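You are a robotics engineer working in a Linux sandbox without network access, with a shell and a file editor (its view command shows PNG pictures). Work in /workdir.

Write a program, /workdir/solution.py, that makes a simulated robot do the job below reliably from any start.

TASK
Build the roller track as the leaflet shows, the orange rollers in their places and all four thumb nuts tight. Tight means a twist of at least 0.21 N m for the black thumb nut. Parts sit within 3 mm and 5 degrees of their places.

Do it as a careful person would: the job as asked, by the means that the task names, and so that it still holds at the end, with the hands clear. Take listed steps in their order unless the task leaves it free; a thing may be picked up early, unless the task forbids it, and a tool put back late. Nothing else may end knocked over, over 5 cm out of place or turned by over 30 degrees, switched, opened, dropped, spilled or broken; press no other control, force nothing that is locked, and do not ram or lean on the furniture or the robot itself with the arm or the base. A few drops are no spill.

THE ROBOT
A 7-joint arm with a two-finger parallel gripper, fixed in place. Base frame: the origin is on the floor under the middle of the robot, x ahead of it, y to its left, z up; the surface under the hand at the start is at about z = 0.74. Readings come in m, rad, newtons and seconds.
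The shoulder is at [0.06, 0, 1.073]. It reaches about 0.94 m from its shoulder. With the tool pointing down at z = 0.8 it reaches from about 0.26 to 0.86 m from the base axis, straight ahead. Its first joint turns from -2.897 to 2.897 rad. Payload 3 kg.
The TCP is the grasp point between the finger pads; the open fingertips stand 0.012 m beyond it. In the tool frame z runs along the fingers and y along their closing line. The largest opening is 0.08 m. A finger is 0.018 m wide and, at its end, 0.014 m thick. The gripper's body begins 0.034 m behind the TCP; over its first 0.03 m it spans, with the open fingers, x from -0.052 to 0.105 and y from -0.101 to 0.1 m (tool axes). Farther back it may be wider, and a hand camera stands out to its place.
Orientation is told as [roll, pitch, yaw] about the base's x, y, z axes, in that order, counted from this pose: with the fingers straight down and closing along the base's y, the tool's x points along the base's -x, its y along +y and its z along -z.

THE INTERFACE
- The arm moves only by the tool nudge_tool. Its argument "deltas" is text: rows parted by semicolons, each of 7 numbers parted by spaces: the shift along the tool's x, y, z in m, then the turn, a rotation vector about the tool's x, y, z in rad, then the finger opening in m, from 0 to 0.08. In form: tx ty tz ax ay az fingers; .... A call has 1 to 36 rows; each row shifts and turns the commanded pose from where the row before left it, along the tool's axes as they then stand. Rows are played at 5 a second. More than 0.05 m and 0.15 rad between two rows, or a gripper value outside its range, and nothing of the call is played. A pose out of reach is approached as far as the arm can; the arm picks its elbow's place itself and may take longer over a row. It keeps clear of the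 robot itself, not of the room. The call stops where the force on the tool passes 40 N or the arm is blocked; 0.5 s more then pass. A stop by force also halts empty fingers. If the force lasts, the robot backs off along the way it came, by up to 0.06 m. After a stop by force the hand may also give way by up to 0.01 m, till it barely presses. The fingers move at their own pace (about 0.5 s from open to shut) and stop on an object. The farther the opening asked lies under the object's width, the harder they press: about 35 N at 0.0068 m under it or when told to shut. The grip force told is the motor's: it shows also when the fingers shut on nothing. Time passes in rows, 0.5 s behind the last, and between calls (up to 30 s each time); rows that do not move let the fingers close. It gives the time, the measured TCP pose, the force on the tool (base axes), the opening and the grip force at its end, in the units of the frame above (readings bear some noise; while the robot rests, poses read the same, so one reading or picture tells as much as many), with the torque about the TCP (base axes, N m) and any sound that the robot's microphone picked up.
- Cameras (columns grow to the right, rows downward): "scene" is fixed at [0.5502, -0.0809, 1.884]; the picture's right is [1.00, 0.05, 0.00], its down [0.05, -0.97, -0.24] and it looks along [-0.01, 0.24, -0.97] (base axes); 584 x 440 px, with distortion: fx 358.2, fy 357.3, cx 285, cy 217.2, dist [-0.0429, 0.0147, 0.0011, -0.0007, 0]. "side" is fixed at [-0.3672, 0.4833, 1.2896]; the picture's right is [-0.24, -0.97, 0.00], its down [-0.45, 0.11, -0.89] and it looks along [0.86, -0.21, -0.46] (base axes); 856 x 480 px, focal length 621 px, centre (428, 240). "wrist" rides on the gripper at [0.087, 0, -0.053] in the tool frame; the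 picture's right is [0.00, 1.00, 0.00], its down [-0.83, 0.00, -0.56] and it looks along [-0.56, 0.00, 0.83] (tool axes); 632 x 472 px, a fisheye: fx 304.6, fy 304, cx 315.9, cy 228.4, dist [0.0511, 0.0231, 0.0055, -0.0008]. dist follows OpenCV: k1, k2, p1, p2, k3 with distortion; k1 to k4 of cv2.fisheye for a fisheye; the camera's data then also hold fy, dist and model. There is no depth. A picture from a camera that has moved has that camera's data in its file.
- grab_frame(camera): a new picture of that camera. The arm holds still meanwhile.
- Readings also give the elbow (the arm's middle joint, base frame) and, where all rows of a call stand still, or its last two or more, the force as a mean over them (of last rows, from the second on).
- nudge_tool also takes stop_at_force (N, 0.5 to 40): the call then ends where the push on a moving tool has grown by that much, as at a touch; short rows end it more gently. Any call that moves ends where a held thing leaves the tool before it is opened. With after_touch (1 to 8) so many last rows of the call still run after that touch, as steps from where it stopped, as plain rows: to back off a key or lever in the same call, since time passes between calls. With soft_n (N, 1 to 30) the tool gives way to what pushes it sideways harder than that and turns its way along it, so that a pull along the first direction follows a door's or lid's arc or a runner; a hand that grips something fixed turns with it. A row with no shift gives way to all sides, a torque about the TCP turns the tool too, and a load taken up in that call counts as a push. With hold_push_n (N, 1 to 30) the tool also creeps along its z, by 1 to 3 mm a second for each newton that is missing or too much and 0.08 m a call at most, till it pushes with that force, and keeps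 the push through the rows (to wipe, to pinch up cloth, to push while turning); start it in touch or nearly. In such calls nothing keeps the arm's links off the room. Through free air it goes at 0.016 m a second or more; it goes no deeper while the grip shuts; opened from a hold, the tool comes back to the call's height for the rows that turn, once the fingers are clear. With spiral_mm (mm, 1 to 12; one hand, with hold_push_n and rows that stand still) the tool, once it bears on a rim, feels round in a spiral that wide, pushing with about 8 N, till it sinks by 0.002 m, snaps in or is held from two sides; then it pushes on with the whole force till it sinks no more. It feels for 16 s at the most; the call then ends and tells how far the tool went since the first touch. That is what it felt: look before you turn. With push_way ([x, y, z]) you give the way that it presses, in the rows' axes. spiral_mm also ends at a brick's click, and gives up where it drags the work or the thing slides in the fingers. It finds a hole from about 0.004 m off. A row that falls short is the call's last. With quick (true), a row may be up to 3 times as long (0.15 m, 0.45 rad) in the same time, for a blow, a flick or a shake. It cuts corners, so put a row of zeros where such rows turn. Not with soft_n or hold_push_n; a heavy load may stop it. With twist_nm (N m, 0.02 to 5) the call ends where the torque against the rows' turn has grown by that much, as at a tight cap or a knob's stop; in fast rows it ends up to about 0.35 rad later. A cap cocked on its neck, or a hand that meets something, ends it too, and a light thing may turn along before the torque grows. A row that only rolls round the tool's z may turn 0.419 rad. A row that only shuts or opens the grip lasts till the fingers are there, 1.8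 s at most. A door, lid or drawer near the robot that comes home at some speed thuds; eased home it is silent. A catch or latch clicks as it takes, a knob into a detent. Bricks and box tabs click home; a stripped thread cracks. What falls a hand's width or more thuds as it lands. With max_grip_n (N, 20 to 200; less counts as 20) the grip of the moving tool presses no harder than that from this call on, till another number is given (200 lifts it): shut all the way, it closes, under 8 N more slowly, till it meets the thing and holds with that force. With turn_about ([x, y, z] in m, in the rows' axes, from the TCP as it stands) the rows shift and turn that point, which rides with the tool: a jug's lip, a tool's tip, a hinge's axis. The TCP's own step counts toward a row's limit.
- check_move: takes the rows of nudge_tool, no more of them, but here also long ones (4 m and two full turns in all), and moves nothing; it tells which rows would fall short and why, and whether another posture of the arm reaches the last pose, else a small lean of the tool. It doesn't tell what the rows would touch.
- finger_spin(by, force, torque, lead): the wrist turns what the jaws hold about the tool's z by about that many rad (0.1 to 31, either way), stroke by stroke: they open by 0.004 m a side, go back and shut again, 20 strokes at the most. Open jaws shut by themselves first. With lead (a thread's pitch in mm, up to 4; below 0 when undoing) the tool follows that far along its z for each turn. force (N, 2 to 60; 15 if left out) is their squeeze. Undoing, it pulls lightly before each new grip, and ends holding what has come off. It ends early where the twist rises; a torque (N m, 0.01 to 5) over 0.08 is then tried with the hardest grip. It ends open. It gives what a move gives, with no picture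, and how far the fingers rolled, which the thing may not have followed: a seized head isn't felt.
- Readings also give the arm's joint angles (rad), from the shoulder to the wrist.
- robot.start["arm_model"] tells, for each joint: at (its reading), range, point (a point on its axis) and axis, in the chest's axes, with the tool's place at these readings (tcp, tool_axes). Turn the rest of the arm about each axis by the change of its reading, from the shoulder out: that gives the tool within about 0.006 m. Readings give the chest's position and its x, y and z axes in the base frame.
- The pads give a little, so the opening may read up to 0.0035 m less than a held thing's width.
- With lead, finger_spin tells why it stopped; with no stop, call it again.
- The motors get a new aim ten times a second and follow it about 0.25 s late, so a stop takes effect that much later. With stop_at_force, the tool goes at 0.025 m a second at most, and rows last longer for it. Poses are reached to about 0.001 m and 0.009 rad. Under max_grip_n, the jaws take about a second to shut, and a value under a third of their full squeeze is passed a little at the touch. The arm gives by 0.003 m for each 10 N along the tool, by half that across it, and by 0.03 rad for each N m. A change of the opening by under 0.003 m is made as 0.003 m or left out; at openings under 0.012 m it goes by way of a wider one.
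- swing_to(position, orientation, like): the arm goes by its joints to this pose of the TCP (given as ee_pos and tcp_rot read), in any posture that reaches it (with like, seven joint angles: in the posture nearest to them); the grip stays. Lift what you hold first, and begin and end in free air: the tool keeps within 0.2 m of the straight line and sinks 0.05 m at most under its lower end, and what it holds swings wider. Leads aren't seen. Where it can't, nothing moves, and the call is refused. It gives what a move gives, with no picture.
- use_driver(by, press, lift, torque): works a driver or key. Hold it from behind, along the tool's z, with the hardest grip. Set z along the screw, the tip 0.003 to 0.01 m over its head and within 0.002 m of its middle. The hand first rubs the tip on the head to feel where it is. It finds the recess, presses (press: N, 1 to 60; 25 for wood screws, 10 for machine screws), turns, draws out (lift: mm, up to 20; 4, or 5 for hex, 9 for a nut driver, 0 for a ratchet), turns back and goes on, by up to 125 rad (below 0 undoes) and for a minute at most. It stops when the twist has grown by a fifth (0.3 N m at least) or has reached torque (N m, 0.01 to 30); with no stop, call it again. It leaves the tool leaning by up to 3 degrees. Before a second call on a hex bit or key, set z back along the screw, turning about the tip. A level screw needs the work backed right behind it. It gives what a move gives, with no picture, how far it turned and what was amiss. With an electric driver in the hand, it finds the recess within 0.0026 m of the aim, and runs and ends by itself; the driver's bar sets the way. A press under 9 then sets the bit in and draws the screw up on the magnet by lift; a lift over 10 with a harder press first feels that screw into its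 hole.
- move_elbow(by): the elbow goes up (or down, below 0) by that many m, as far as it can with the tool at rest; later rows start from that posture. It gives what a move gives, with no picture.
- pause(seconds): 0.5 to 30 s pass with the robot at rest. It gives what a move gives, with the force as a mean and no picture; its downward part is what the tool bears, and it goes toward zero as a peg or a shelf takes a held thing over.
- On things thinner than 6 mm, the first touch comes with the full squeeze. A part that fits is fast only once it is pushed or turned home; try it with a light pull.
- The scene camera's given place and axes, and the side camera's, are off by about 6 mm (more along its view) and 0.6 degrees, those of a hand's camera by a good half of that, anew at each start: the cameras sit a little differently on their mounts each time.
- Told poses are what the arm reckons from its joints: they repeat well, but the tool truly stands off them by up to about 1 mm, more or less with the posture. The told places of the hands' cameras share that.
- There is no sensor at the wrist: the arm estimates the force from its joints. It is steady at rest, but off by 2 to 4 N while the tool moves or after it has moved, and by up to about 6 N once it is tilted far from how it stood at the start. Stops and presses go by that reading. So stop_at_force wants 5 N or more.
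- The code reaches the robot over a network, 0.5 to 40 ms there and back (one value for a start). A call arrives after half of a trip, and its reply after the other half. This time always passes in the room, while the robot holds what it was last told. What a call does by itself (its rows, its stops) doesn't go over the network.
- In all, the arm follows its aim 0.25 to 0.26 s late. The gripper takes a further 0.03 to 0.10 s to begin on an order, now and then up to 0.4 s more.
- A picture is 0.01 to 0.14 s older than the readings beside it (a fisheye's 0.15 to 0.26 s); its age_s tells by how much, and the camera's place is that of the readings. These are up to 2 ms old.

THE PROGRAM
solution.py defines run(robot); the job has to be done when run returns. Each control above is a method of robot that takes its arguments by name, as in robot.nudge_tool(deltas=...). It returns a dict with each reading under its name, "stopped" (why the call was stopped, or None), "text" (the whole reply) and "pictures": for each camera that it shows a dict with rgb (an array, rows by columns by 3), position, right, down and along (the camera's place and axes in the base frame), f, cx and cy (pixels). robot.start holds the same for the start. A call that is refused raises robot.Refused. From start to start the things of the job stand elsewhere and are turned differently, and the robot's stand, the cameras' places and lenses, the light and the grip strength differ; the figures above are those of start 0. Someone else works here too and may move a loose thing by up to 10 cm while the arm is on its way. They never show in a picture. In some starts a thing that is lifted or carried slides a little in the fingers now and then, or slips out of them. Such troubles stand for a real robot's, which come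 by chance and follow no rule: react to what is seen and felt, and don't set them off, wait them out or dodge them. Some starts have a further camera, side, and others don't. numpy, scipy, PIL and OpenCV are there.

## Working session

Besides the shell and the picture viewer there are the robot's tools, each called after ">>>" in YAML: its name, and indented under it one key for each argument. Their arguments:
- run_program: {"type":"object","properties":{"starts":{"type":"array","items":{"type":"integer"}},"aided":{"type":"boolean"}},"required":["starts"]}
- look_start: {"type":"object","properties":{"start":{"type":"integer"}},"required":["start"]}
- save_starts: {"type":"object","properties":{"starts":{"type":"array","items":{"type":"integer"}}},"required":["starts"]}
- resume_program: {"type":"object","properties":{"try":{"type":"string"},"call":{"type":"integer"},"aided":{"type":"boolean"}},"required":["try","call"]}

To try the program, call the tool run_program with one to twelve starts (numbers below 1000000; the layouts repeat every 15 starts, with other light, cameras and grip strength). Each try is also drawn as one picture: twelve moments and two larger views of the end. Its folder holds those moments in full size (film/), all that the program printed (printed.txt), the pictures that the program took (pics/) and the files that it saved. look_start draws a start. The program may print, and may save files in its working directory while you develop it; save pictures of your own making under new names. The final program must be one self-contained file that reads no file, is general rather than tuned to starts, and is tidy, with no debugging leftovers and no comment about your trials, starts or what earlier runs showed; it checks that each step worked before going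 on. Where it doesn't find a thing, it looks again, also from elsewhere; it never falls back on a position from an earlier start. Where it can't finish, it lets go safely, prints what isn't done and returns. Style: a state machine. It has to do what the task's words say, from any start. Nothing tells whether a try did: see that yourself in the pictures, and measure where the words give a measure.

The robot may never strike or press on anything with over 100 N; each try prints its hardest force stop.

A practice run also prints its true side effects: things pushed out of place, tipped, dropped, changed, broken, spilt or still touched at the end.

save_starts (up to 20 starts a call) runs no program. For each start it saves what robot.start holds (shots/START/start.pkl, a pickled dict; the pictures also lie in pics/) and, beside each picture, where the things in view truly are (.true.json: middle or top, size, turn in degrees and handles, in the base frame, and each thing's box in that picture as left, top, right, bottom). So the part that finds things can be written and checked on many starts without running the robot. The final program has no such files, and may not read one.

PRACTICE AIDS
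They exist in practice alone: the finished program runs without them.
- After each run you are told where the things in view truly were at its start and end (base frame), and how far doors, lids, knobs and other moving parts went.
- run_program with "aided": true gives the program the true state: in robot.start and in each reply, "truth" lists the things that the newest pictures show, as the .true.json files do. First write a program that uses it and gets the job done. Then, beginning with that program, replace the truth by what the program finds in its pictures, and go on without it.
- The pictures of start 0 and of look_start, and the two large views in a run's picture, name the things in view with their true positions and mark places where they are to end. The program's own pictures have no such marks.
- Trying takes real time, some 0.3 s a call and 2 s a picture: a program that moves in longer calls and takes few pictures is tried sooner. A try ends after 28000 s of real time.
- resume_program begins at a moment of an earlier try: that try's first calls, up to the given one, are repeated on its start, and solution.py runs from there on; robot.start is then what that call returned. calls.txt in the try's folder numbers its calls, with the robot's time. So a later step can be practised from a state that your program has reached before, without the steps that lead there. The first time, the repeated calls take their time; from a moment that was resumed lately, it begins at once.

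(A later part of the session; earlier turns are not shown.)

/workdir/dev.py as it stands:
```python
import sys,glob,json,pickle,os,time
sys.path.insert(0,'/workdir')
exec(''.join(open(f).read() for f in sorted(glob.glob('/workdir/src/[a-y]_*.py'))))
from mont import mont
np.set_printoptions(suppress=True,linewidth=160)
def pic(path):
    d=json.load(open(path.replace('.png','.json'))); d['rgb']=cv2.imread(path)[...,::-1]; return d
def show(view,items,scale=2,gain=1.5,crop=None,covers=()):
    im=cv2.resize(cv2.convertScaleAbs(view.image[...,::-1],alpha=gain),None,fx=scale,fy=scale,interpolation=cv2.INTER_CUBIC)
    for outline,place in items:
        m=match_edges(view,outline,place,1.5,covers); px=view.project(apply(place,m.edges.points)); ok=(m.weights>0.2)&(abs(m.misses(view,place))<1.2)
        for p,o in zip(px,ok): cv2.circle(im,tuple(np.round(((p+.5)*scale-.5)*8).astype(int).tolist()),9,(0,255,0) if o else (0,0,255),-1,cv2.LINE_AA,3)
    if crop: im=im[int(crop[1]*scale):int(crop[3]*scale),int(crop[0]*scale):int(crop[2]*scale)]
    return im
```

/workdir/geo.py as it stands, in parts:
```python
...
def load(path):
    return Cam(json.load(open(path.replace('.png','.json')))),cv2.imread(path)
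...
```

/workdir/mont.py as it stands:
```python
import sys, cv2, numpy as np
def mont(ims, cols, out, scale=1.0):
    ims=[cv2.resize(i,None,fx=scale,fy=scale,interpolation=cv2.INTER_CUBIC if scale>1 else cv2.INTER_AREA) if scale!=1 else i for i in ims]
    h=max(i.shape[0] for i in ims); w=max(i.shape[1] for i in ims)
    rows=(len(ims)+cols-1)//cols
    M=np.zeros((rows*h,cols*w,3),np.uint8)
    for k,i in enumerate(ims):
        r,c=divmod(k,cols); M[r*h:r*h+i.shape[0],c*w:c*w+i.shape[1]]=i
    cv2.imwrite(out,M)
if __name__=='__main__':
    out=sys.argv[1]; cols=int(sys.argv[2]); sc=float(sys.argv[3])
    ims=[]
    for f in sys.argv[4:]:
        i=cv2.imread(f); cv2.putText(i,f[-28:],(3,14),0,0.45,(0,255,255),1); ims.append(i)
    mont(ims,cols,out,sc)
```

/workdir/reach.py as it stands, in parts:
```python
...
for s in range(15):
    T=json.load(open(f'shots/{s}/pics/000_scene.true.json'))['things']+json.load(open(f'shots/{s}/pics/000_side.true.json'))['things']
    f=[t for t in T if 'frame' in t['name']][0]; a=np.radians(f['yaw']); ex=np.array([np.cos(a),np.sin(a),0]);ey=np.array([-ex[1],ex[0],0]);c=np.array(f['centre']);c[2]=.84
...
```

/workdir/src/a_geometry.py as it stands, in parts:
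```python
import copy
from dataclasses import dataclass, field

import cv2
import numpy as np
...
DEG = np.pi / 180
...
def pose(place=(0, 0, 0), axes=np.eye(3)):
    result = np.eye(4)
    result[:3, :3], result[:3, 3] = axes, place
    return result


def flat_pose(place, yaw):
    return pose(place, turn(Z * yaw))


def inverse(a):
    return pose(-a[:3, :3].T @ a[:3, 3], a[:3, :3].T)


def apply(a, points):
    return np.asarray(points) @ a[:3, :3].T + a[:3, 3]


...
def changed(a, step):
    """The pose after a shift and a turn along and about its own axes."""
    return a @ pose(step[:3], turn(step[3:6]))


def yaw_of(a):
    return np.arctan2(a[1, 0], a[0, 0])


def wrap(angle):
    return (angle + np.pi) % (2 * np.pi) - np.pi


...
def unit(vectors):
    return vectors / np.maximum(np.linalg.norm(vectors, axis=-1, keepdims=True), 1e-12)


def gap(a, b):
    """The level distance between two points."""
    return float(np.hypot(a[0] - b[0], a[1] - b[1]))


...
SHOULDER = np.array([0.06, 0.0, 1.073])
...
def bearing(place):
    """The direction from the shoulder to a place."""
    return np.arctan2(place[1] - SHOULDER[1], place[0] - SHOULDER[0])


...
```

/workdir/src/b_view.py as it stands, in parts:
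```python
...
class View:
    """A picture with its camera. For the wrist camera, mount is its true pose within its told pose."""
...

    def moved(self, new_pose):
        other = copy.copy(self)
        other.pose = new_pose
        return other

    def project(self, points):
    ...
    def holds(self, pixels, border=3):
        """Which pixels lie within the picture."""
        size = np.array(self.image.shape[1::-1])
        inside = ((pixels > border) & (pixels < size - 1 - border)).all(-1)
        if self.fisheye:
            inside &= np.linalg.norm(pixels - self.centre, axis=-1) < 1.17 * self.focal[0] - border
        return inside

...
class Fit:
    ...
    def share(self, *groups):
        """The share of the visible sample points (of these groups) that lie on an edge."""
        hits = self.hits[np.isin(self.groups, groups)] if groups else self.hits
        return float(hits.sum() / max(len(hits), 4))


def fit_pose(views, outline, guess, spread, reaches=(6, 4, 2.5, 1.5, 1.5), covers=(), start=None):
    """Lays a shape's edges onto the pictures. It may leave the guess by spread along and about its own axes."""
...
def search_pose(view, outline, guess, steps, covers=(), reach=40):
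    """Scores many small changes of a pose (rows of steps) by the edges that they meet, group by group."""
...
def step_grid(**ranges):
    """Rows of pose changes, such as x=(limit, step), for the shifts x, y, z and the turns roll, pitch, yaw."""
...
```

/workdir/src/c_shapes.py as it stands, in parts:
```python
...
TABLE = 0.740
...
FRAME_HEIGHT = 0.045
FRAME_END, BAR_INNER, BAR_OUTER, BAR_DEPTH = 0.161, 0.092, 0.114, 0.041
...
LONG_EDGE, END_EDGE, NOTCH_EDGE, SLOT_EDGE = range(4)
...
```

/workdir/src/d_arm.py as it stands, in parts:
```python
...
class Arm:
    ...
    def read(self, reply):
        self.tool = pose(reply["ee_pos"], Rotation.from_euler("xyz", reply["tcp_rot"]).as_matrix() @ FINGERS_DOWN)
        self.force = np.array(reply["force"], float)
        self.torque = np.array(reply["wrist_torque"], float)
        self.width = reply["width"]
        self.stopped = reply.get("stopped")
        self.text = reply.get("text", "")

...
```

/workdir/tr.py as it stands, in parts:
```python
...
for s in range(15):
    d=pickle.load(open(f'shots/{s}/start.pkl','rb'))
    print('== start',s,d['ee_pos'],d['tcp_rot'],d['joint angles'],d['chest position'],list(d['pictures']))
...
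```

```bash
cd /workdir
python3 - <<'EOF'
from dev import *
ims=[]
for s in range(15):
    st=pickle.load(open(f'shots/{s}/start.pkl','rb')); t=json.load(open(f'shots/{s}/pics/000_scene.true.json'))['things']
    fr=[x for x in t if 'frame' in x['name']][0]
    print(s,st['ee_pos'],st['tcp_rot'],'bearing %.2f'%bearing(st['ee_pos']),'frame',fr['centre'],fr['yaw'],'bearing %.2f r %.2f'%(bearing(fr['centre']),gap(fr['centre'],SHOULDER)))
    im=cv2.imread(f'shots/{s}/pics/000_wrist.png'); cv2.putText(im,str(s),(300,30),0,1,(0,255,255),2); ims.append(im)
mont(ims,4,'v/a.png',0.78)
EOF
```

```text
0 [0.3642, 0.157, 1.0326] [0.0, 0.0, 0.002] bearing 0.48 frame [0.593, 0.303, 0.789] -42.0 bearing 0.52 r 0.61
1 [0.3155, 0.4624, 1.0757] [-0.002, 0.0, 0.002] bearing 1.07 frame [0.63, 0.411, 0.789] -45.0 bearing 0.62 r 0.70
2 [0.4737, -0.0893, 1.0255] [0.0, -0.002, 0.0] bearing -0.21 frame [0.437, -0.432, 0.789] -144.0 bearing -0.85 r 0.57
3 [0.3636, 0.4258, 1.0454] [0.0, 0.0, 0.0] bearing 0.95 frame [0.564, 0.418, 0.789] 117.0 bearing 0.69 r 0.65
4 [0.3696, 0.3142, 1.0506] [-0.002, -0.002, 0.002] bearing 0.79 frame [0.5, 0.333, 0.789] -45.0 bearing 0.65 r 0.55
5 [0.4184, -0.3106, 1.0011] [0.0, 0.0, 0.0] bearing -0.71 frame [0.649, -0.156, 0.789] -94.0 bearing -0.26 r 0.61
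6 [0.162, 0.4414, 1.0088] [0.0, 0.0, 0.002] bearing 1.34 frame [0.474, 0.459, 0.789] -45.0 bearing 0.84 r 0.62
7 [0.3837, 0.0778, 1.0876] [0.0, 0.0, -0.002] bearing 0.24 frame [0.581, 0.352, 0.789] -38.0 bearing 0.59 r 0.63
8 [0.4143, 0.0311, 1.0321] [0.0, 0.0, 0.0] bearing 0.09 frame [0.47, 0.395, 0.789] -46.0 bearing 0.77 r 0.57
9 [0.357, 0.3288, 1.0734] [0.0, 0.0, 0.0] bearing 0.84 frame [0.621, 0.329, 0.789] 142.0 bearing 0.53 r 0.65
10 [0.427, 0.3598, 1.0211] [0.0, 0.0, -0.002] bearing 0.78 frame [0.648, 0.415, 0.789] -46.0 bearing 0.61 r 0.72
11 [0.1611, 0.3772, 1.0734] [0.0, 0.0, 0.0] bearing 1.31 frame [0.558, 0.465, 0.789] -46.0 bearing 0.75 r 0.68
12 [0.3964, 0.2794, 1.062] [0.0, 0.0, 0.0] bearing 0.69 frame [0.529, 0.399, 0.789] 145.0 bearing 0.70 r 0.62
13 [0.3918, -0.0995, 1.0779] [0.0, 0.002, -0.002] bearing -0.29 frame [0.572, 0.368, 0.789] -40.0 bearing 0.62 r 0.63
14 [0.3683, 0.4157, 1.0613] [0.0, 0.0, 0.0] bearing 0.93 frame [0.573, 0.361, 0.789] -50.0 bearing 0.61 r 0.63
```

View /workdir/v/a.png

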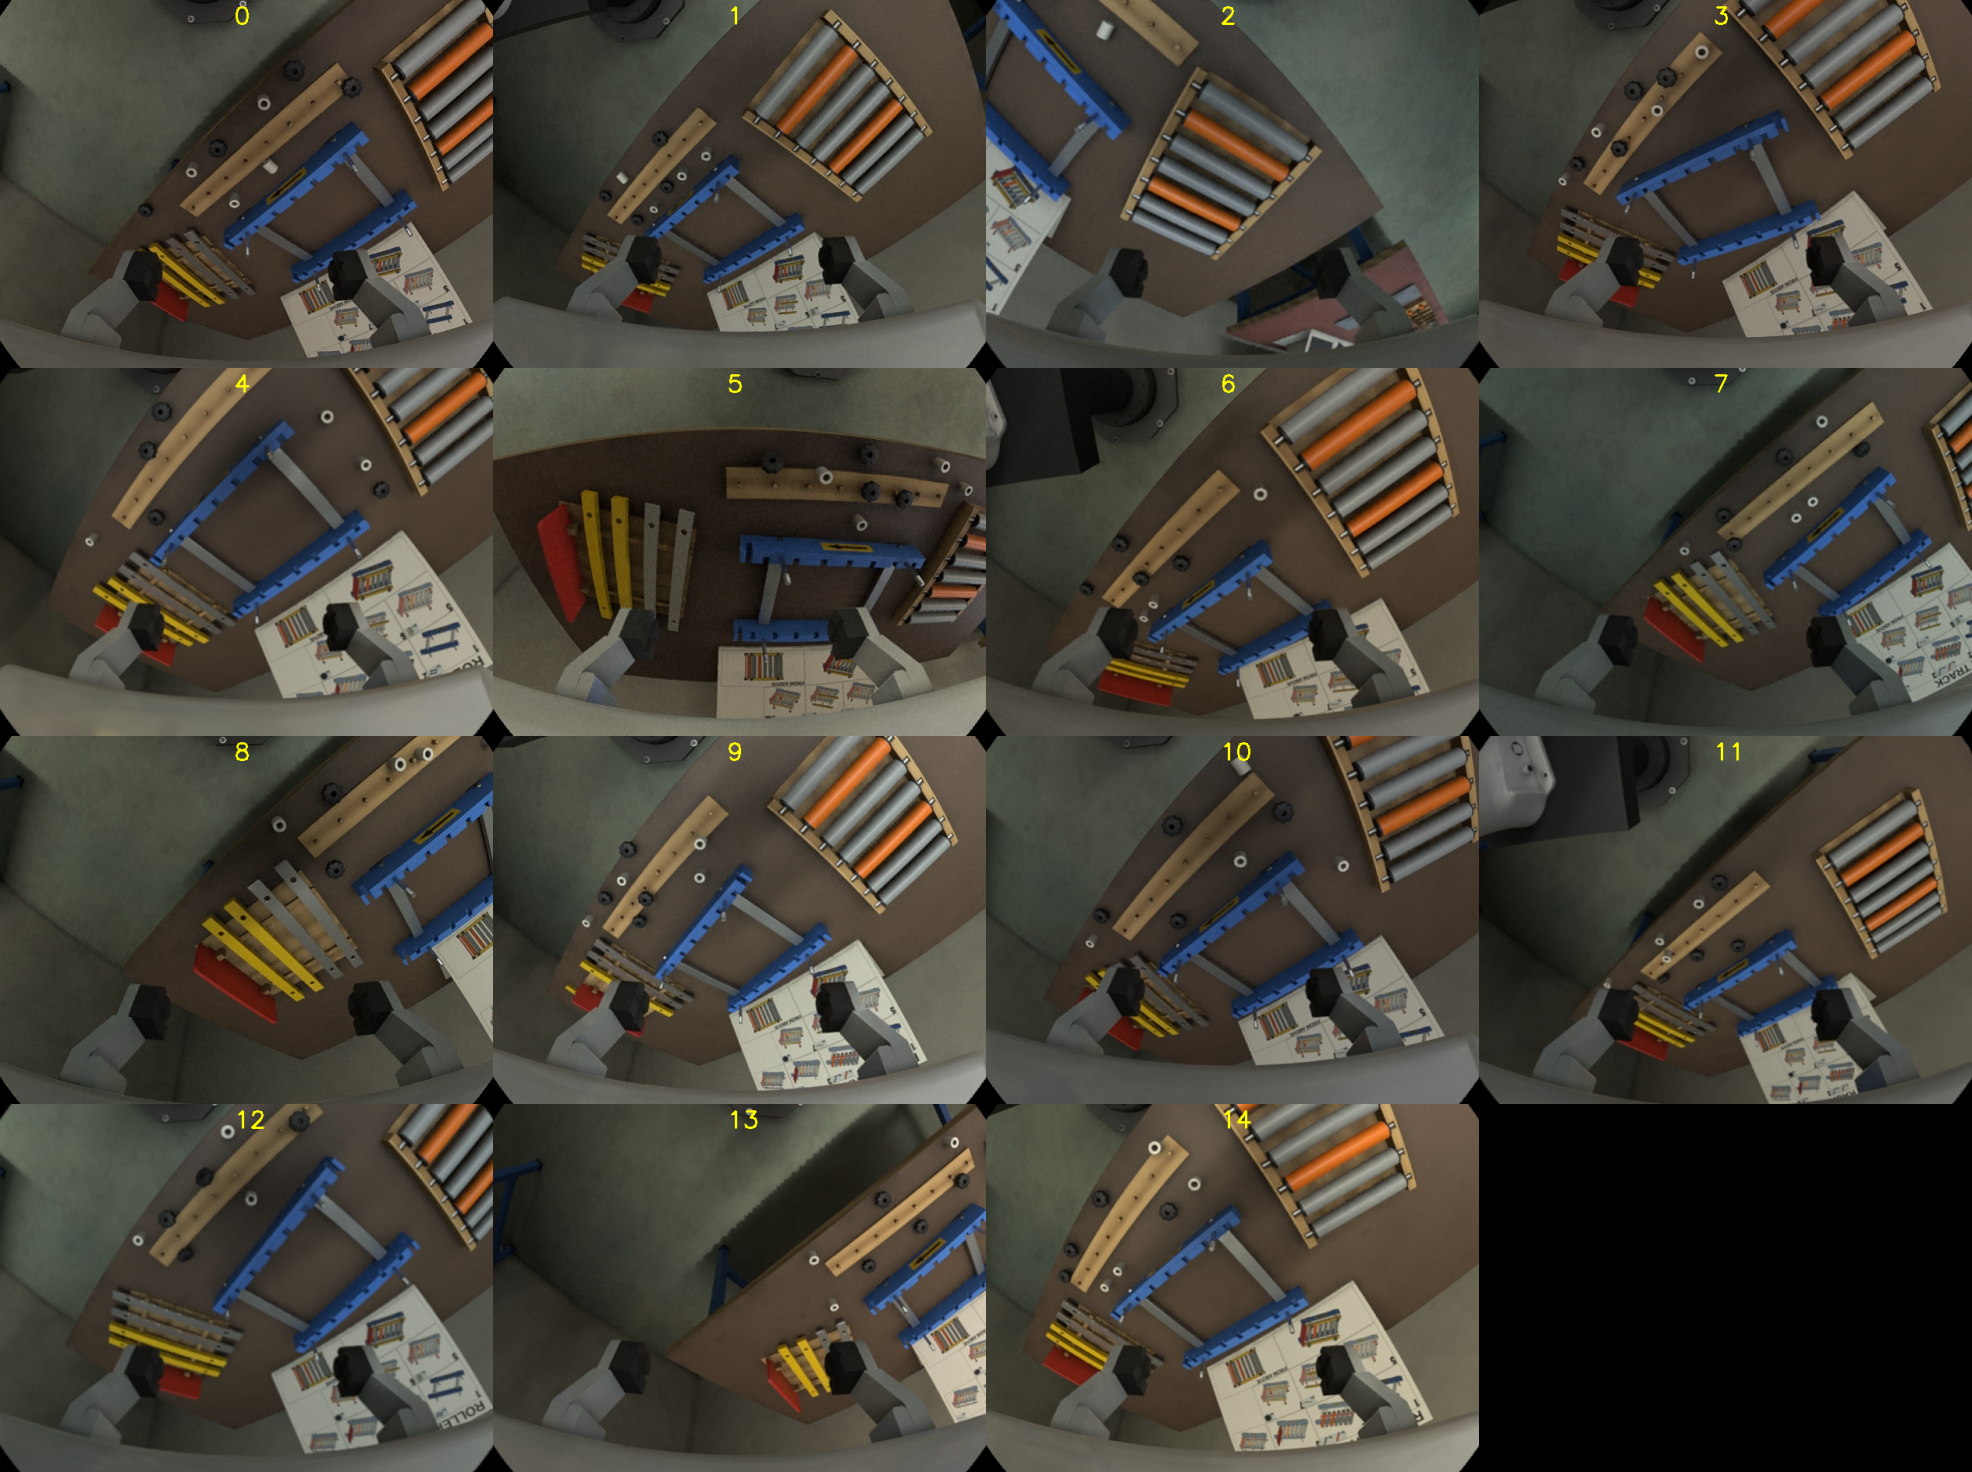

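```bash
cd /workdir && cat > src/e_map.py <<'EOF'

# ------------------------------------------------------------------ maps of the table

class Map:
    """A square of the room, as seen from straight above at one height."""

    def __init__(self, middle, half, cell):
        self.cell = cell
        self.corner = np.array(middle[:2]) - half
        steps = np.arange(int(2 * half / cell) + 1) * cell
        self.grid = np.stack(np.meshgrid(*(self.corner[:, None] + steps)), -1)

    def points(self, height):
        return np.dstack([self.grid, np.full(self.grid.shape[:2], height)])

    def layer(self, view, height):
        """The view's colours at each cell, and where it has any."""
        pixels = view.project(self.points(height)).astype(np.float32)
        colours = cv2.remap(view.image, pixels[..., 0], pixels[..., 1], cv2.INTER_LINEAR)
        seen = cv2.remap(view.clear, pixels[..., 0], pixels[..., 1], cv2.INTER_NEAREST)
        sight = self.points(height) - view.eye
        return colours, seen * (unit(sight)[..., 2] ** 4 / (sight ** 2).sum(-1)).astype(np.float32)

    def blend(self, views, height, feature):
        """A feature of the colours, as a mean over the views in which near and steep ones count most."""
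        total = weight = 0
        for view in views:
            colours, seen = self.layer(view, height)
            total, weight = total + seen * feature(colours), weight + seen
        return total / np.maximum(weight, 1e-6)

    def stencil(self, patches, yaw):
        """A filter from patches (x, y, length, width, weight), each of which gives its weighted mean."""
        size = int(max(np.hypot(abs(x) + a / 2, abs(y) + b / 2) for x, y, a, b, _ in patches) / self.cell) + 1
        u, v = np.meshgrid(*[np.arange(-size, size + 1) * self.cell] * 2)
        u, v = u * np.cos(yaw) + v * np.sin(yaw), v * np.cos(yaw) - u * np.sin(yaw)
        kernel = 0
        for x, y, length, width, weight in patches:
            patch = np.clip((length / 2 - abs(u - x)) / self.cell + 0.5, 0, 1)
            patch *= np.clip((width / 2 - abs(v - y)) / self.cell + 0.5, 0, 1)
            kernel = kernel + weight * patch / patch.sum()
        return kernel.astype(np.float32)

    def matches(self, feature, patches, height, least, spacing, most, yaw_step=3 * DEG):
        """The places, with their scores, where patches that are alike after half a turn fit the feature best."""
        yaws = np.arange(0, np.pi, yaw_step)
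        scores = np.array([cv2.filter2D(feature, -1, self.stencil(patches, yaw), borderType=cv2.BORDER_CONSTANT)
                           for yaw in yaws])
        best = scores.max(0)
        rows, columns = np.nonzero((best > least) & (best == maximum_filter(best, int(spacing / self.cell) * 2 + 1)))
        found = [(float(best[r, c]), flat_pose([*self.grid[r, c], height], yaws[scores[:, r, c].argmax()]))
                 for r, c in zip(rows, columns)]
        return sorted(found, key=lambda match: -match[0])[:most]


def ramp(values, low, high):
    return np.clip((values - low) / (high - low), 0, 1)


def tints(colours):
    """The logarithms of red over green and of blue over green."""
    logs = np.log(colours + 4)
    return logs[..., 0] - logs[..., 1], logs[..., 2] - logs[..., 1]


def blueness(colours):
    red, blue = tints(colours)
    return ramp(blue - red, 0.45, 0.75) * ramp(colours[..., 2], 30, 50)


def find_frame(views):
    """The frame's pose, or None."""
    chart = Map(SHOULDER, 1.0, 0.005)
    patches = [(0, side * 0.103, 0.32, 0.03, 0.5) for side in (-1, 1)] + [(0, 0, 0.32, 0.1, -0.3)]
    blue = chart.blend(views, TABLE + FRAME_HEIGHT - BAR_DEPTH / 2, blueness)
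    steps = step_grid(x=(0.03, 0.002), y=(0.016, 0.002), yaw=(4 * DEG, 0.5 * DEG))
    for _, rough in chart.matches(blue, patches, TABLE + FRAME_HEIGHT, 0.45, 0.1, 3):
        fits = []
        for guess in (rough, changed(rough, np.r_[0, 0, 0, Z * np.pi])):
            start = steps[sum(search_pose(view, frame_outline, guess, steps) for view in views).argmax()]
            fits.append(fit_pose(views[-1:], frame_outline, guess, [0.03, 0.03, 0.01, 0.02, 0.02, 0.1], start=start))
        best = max(fits, key=lambda fit: fit.share(NOTCH_EDGE, SLOT_EDGE))
        if best.share() > 0.5:
            return best
    return None
EOF
python3 - <<'EOF'
s=open('/workdir/src/b_view.py').read()
s=s.replace('''    def moved(self''','''    @cached_property
    def clear(self):
        """For each pixel, whether it shows the room rather than the hand."""
        mask = self.holds(np.dstack(np.meshgrid(*map(np.arange, self.image.shape[1::-1])))).astype(np.uint8)
        for box in self.covers:
            skin = box.skin(0.008)
            pixels = self.project(skin[apply(inverse(self.pose), skin)[:, 2] > 0])
            for pixel, distance in zip(pixels, np.linalg.norm(skin - self.eye, axis=1)):
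                pass
            cv2.fillConvexPoly(mask, cv2.convexHull(pixels.astype(np.int32)), 0)
        return mask

    def moved(self''')
s=s.replace('''            for pixel, distance in zip(pixels, np.linalg.norm(skin - self.eye, axis=1)):
                pass
''','')
open('/workdir/src/b_view.py','w').write(s)
s=open('/workdir/src/a_geometry.py').read()
s=s.replace("from dataclasses import dataclass, field\n","from dataclasses import dataclass, field\nfrom functools import cached_property\n")
open('/workdir/src/a_geometry.py','w').write(s)
EOF
cat > t3.py <<'EOF'
from dev import *
ims=[]
for s in list(range(30)):
    v=View(pic(f'shots/{s}/pics/000_wrist.png'),opening=0.08)
    t=json.load(open(f'shots/{s}/pics/000_scene.true.json'))['things']; fr=[x for x in t if 'frame' in x['name']][0]
    t0=time.time(); f=find_frame([v])
    if f is None: print(s,None,time.time()-t0); continue
    print(s,((f.pose[:3,3]-fr['centre'])*1e3).round(1),round(wrap(yaw_of(f.pose)-fr['yaw']*DEG)/DEG,1),'%.2f %.2f  %.1fs'%(f.share(),f.share(2,3),time.time()-t0))
cv2.imwrite('v/a.png',(v.image[...,::-1]*(0.4+v.clear[...,None])).astype(np.uint8))
EOF
python3 t3.py
```

```text
0 [ 1.9 -0.9 -3.9] 0.8 1.00 1.00  3.7s
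1 [  4.8   0.1 -13.5] -0.6 0.94 0.98  3.6s
2 [ 8.5 -2.  -6.9] 0.2 1.00 1.00  3.5s
3 [ 0.3  0.3 -9.1] -0.0 0.99 1.00  3.4s
4 [  2.5  -2.4 -13.2] 0.5 0.90 1.00  3.6s
5 [-3.4 -0.4 -5.5] 0.4 0.95 1.00  3.5s
6 [-2.7 -6.  -6.1] -0.1 1.00 0.98  3.4s
7 [ 0.8 -2.8 -2.9] -0.8 1.00 1.00  3.6s
8 [-3.5  5.3 -1.3] 0.3 0.99 1.00  3.4s
9 [ 0.2 -5.6 -5.6] 0.0 0.99 1.00  3.5s
10 [ -1.4  -5.3 -12.8] 0.0 0.96 0.94  3.5s
11 [ 1.1 -0.9 -0.2] -0.4 0.99 0.96  3.5s
12 [-1.3  2.3 -3.8] 0.5 0.99 1.00  3.4s
13 [-7.8 -0.7 -4.2] -0.1 1.00 1.00  3.6s
14 [ 0.9  0.9 -8. ] -0.4 0.93 0.98  3.5s
15 [ 2.3  2.9 -2.6] -0.0 0.90 1.00  3.4s
16 [-5.4  0.5 -3.2] -0.4 0.98 0.87  3.5s
17 [-2.9  1.  -7.9] 0.0 0.97 1.00  3.5s
18 [-1.5  4.  -9.2] -0.2 0.99 0.97  3.4s
19 [-2.6  0.6 -3.3] 0.3 0.99 1.00  3.4s
20 [ 2.2 -2.4 -6.7] -0.6 1.00 1.00  3.5s
21 [ 2.5  0.2 -8.6] -0.0 1.00 1.00  3.6s
22 [-14.8  12.4 -10.5] -179.2 0.82 1.00  3.8s
23 [ 2.9 -4.  -6.8] 0.4 0.94 1.00  3.6s
24 [-7.  -1.4 -3.8] 0.1 1.00 1.00  3.5s
25 [-9.1  8.7 -8.7] 179.6 0.81 0.98  3.7s
26 [ 7.5 -1.3 -6.7] -0.6 0.99 1.00  3.7s
27 [-0.2  6.6 -5.8] 0.5 1.00 1.00  3.6s
28 [-50.9  42.3   1.9] -179.9 0.54 0.61  3.5s
29 [-0.7 -2.4 -4.8] -1.4 0.95 1.00  3.6s
```

View /workdir/v/a.png

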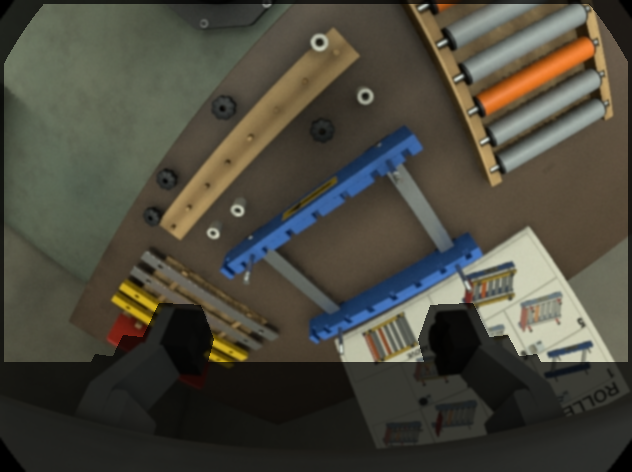

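```bash
cd /workdir && ls && wc -l src/*.py
```

```text
arm0.py
ba.py
cal0.npz
dev.py
devrun.py
ex
ex1.py
fit0.npy
fitdim.py
geo.py
leaf.py
mk.sh
mont.py
mount0.npy
ortho.py
pics
pr.sh
reach.py
runs
shots
solution.py
src
start0
t1.py
t2.py
t3.py
tr.py
v
  162 src/a_geometry.py
  247 src/b_view.py
   74 src/c_shapes.py
   97 src/d_arm.py
   85 src/e_map.py
  665 total
```

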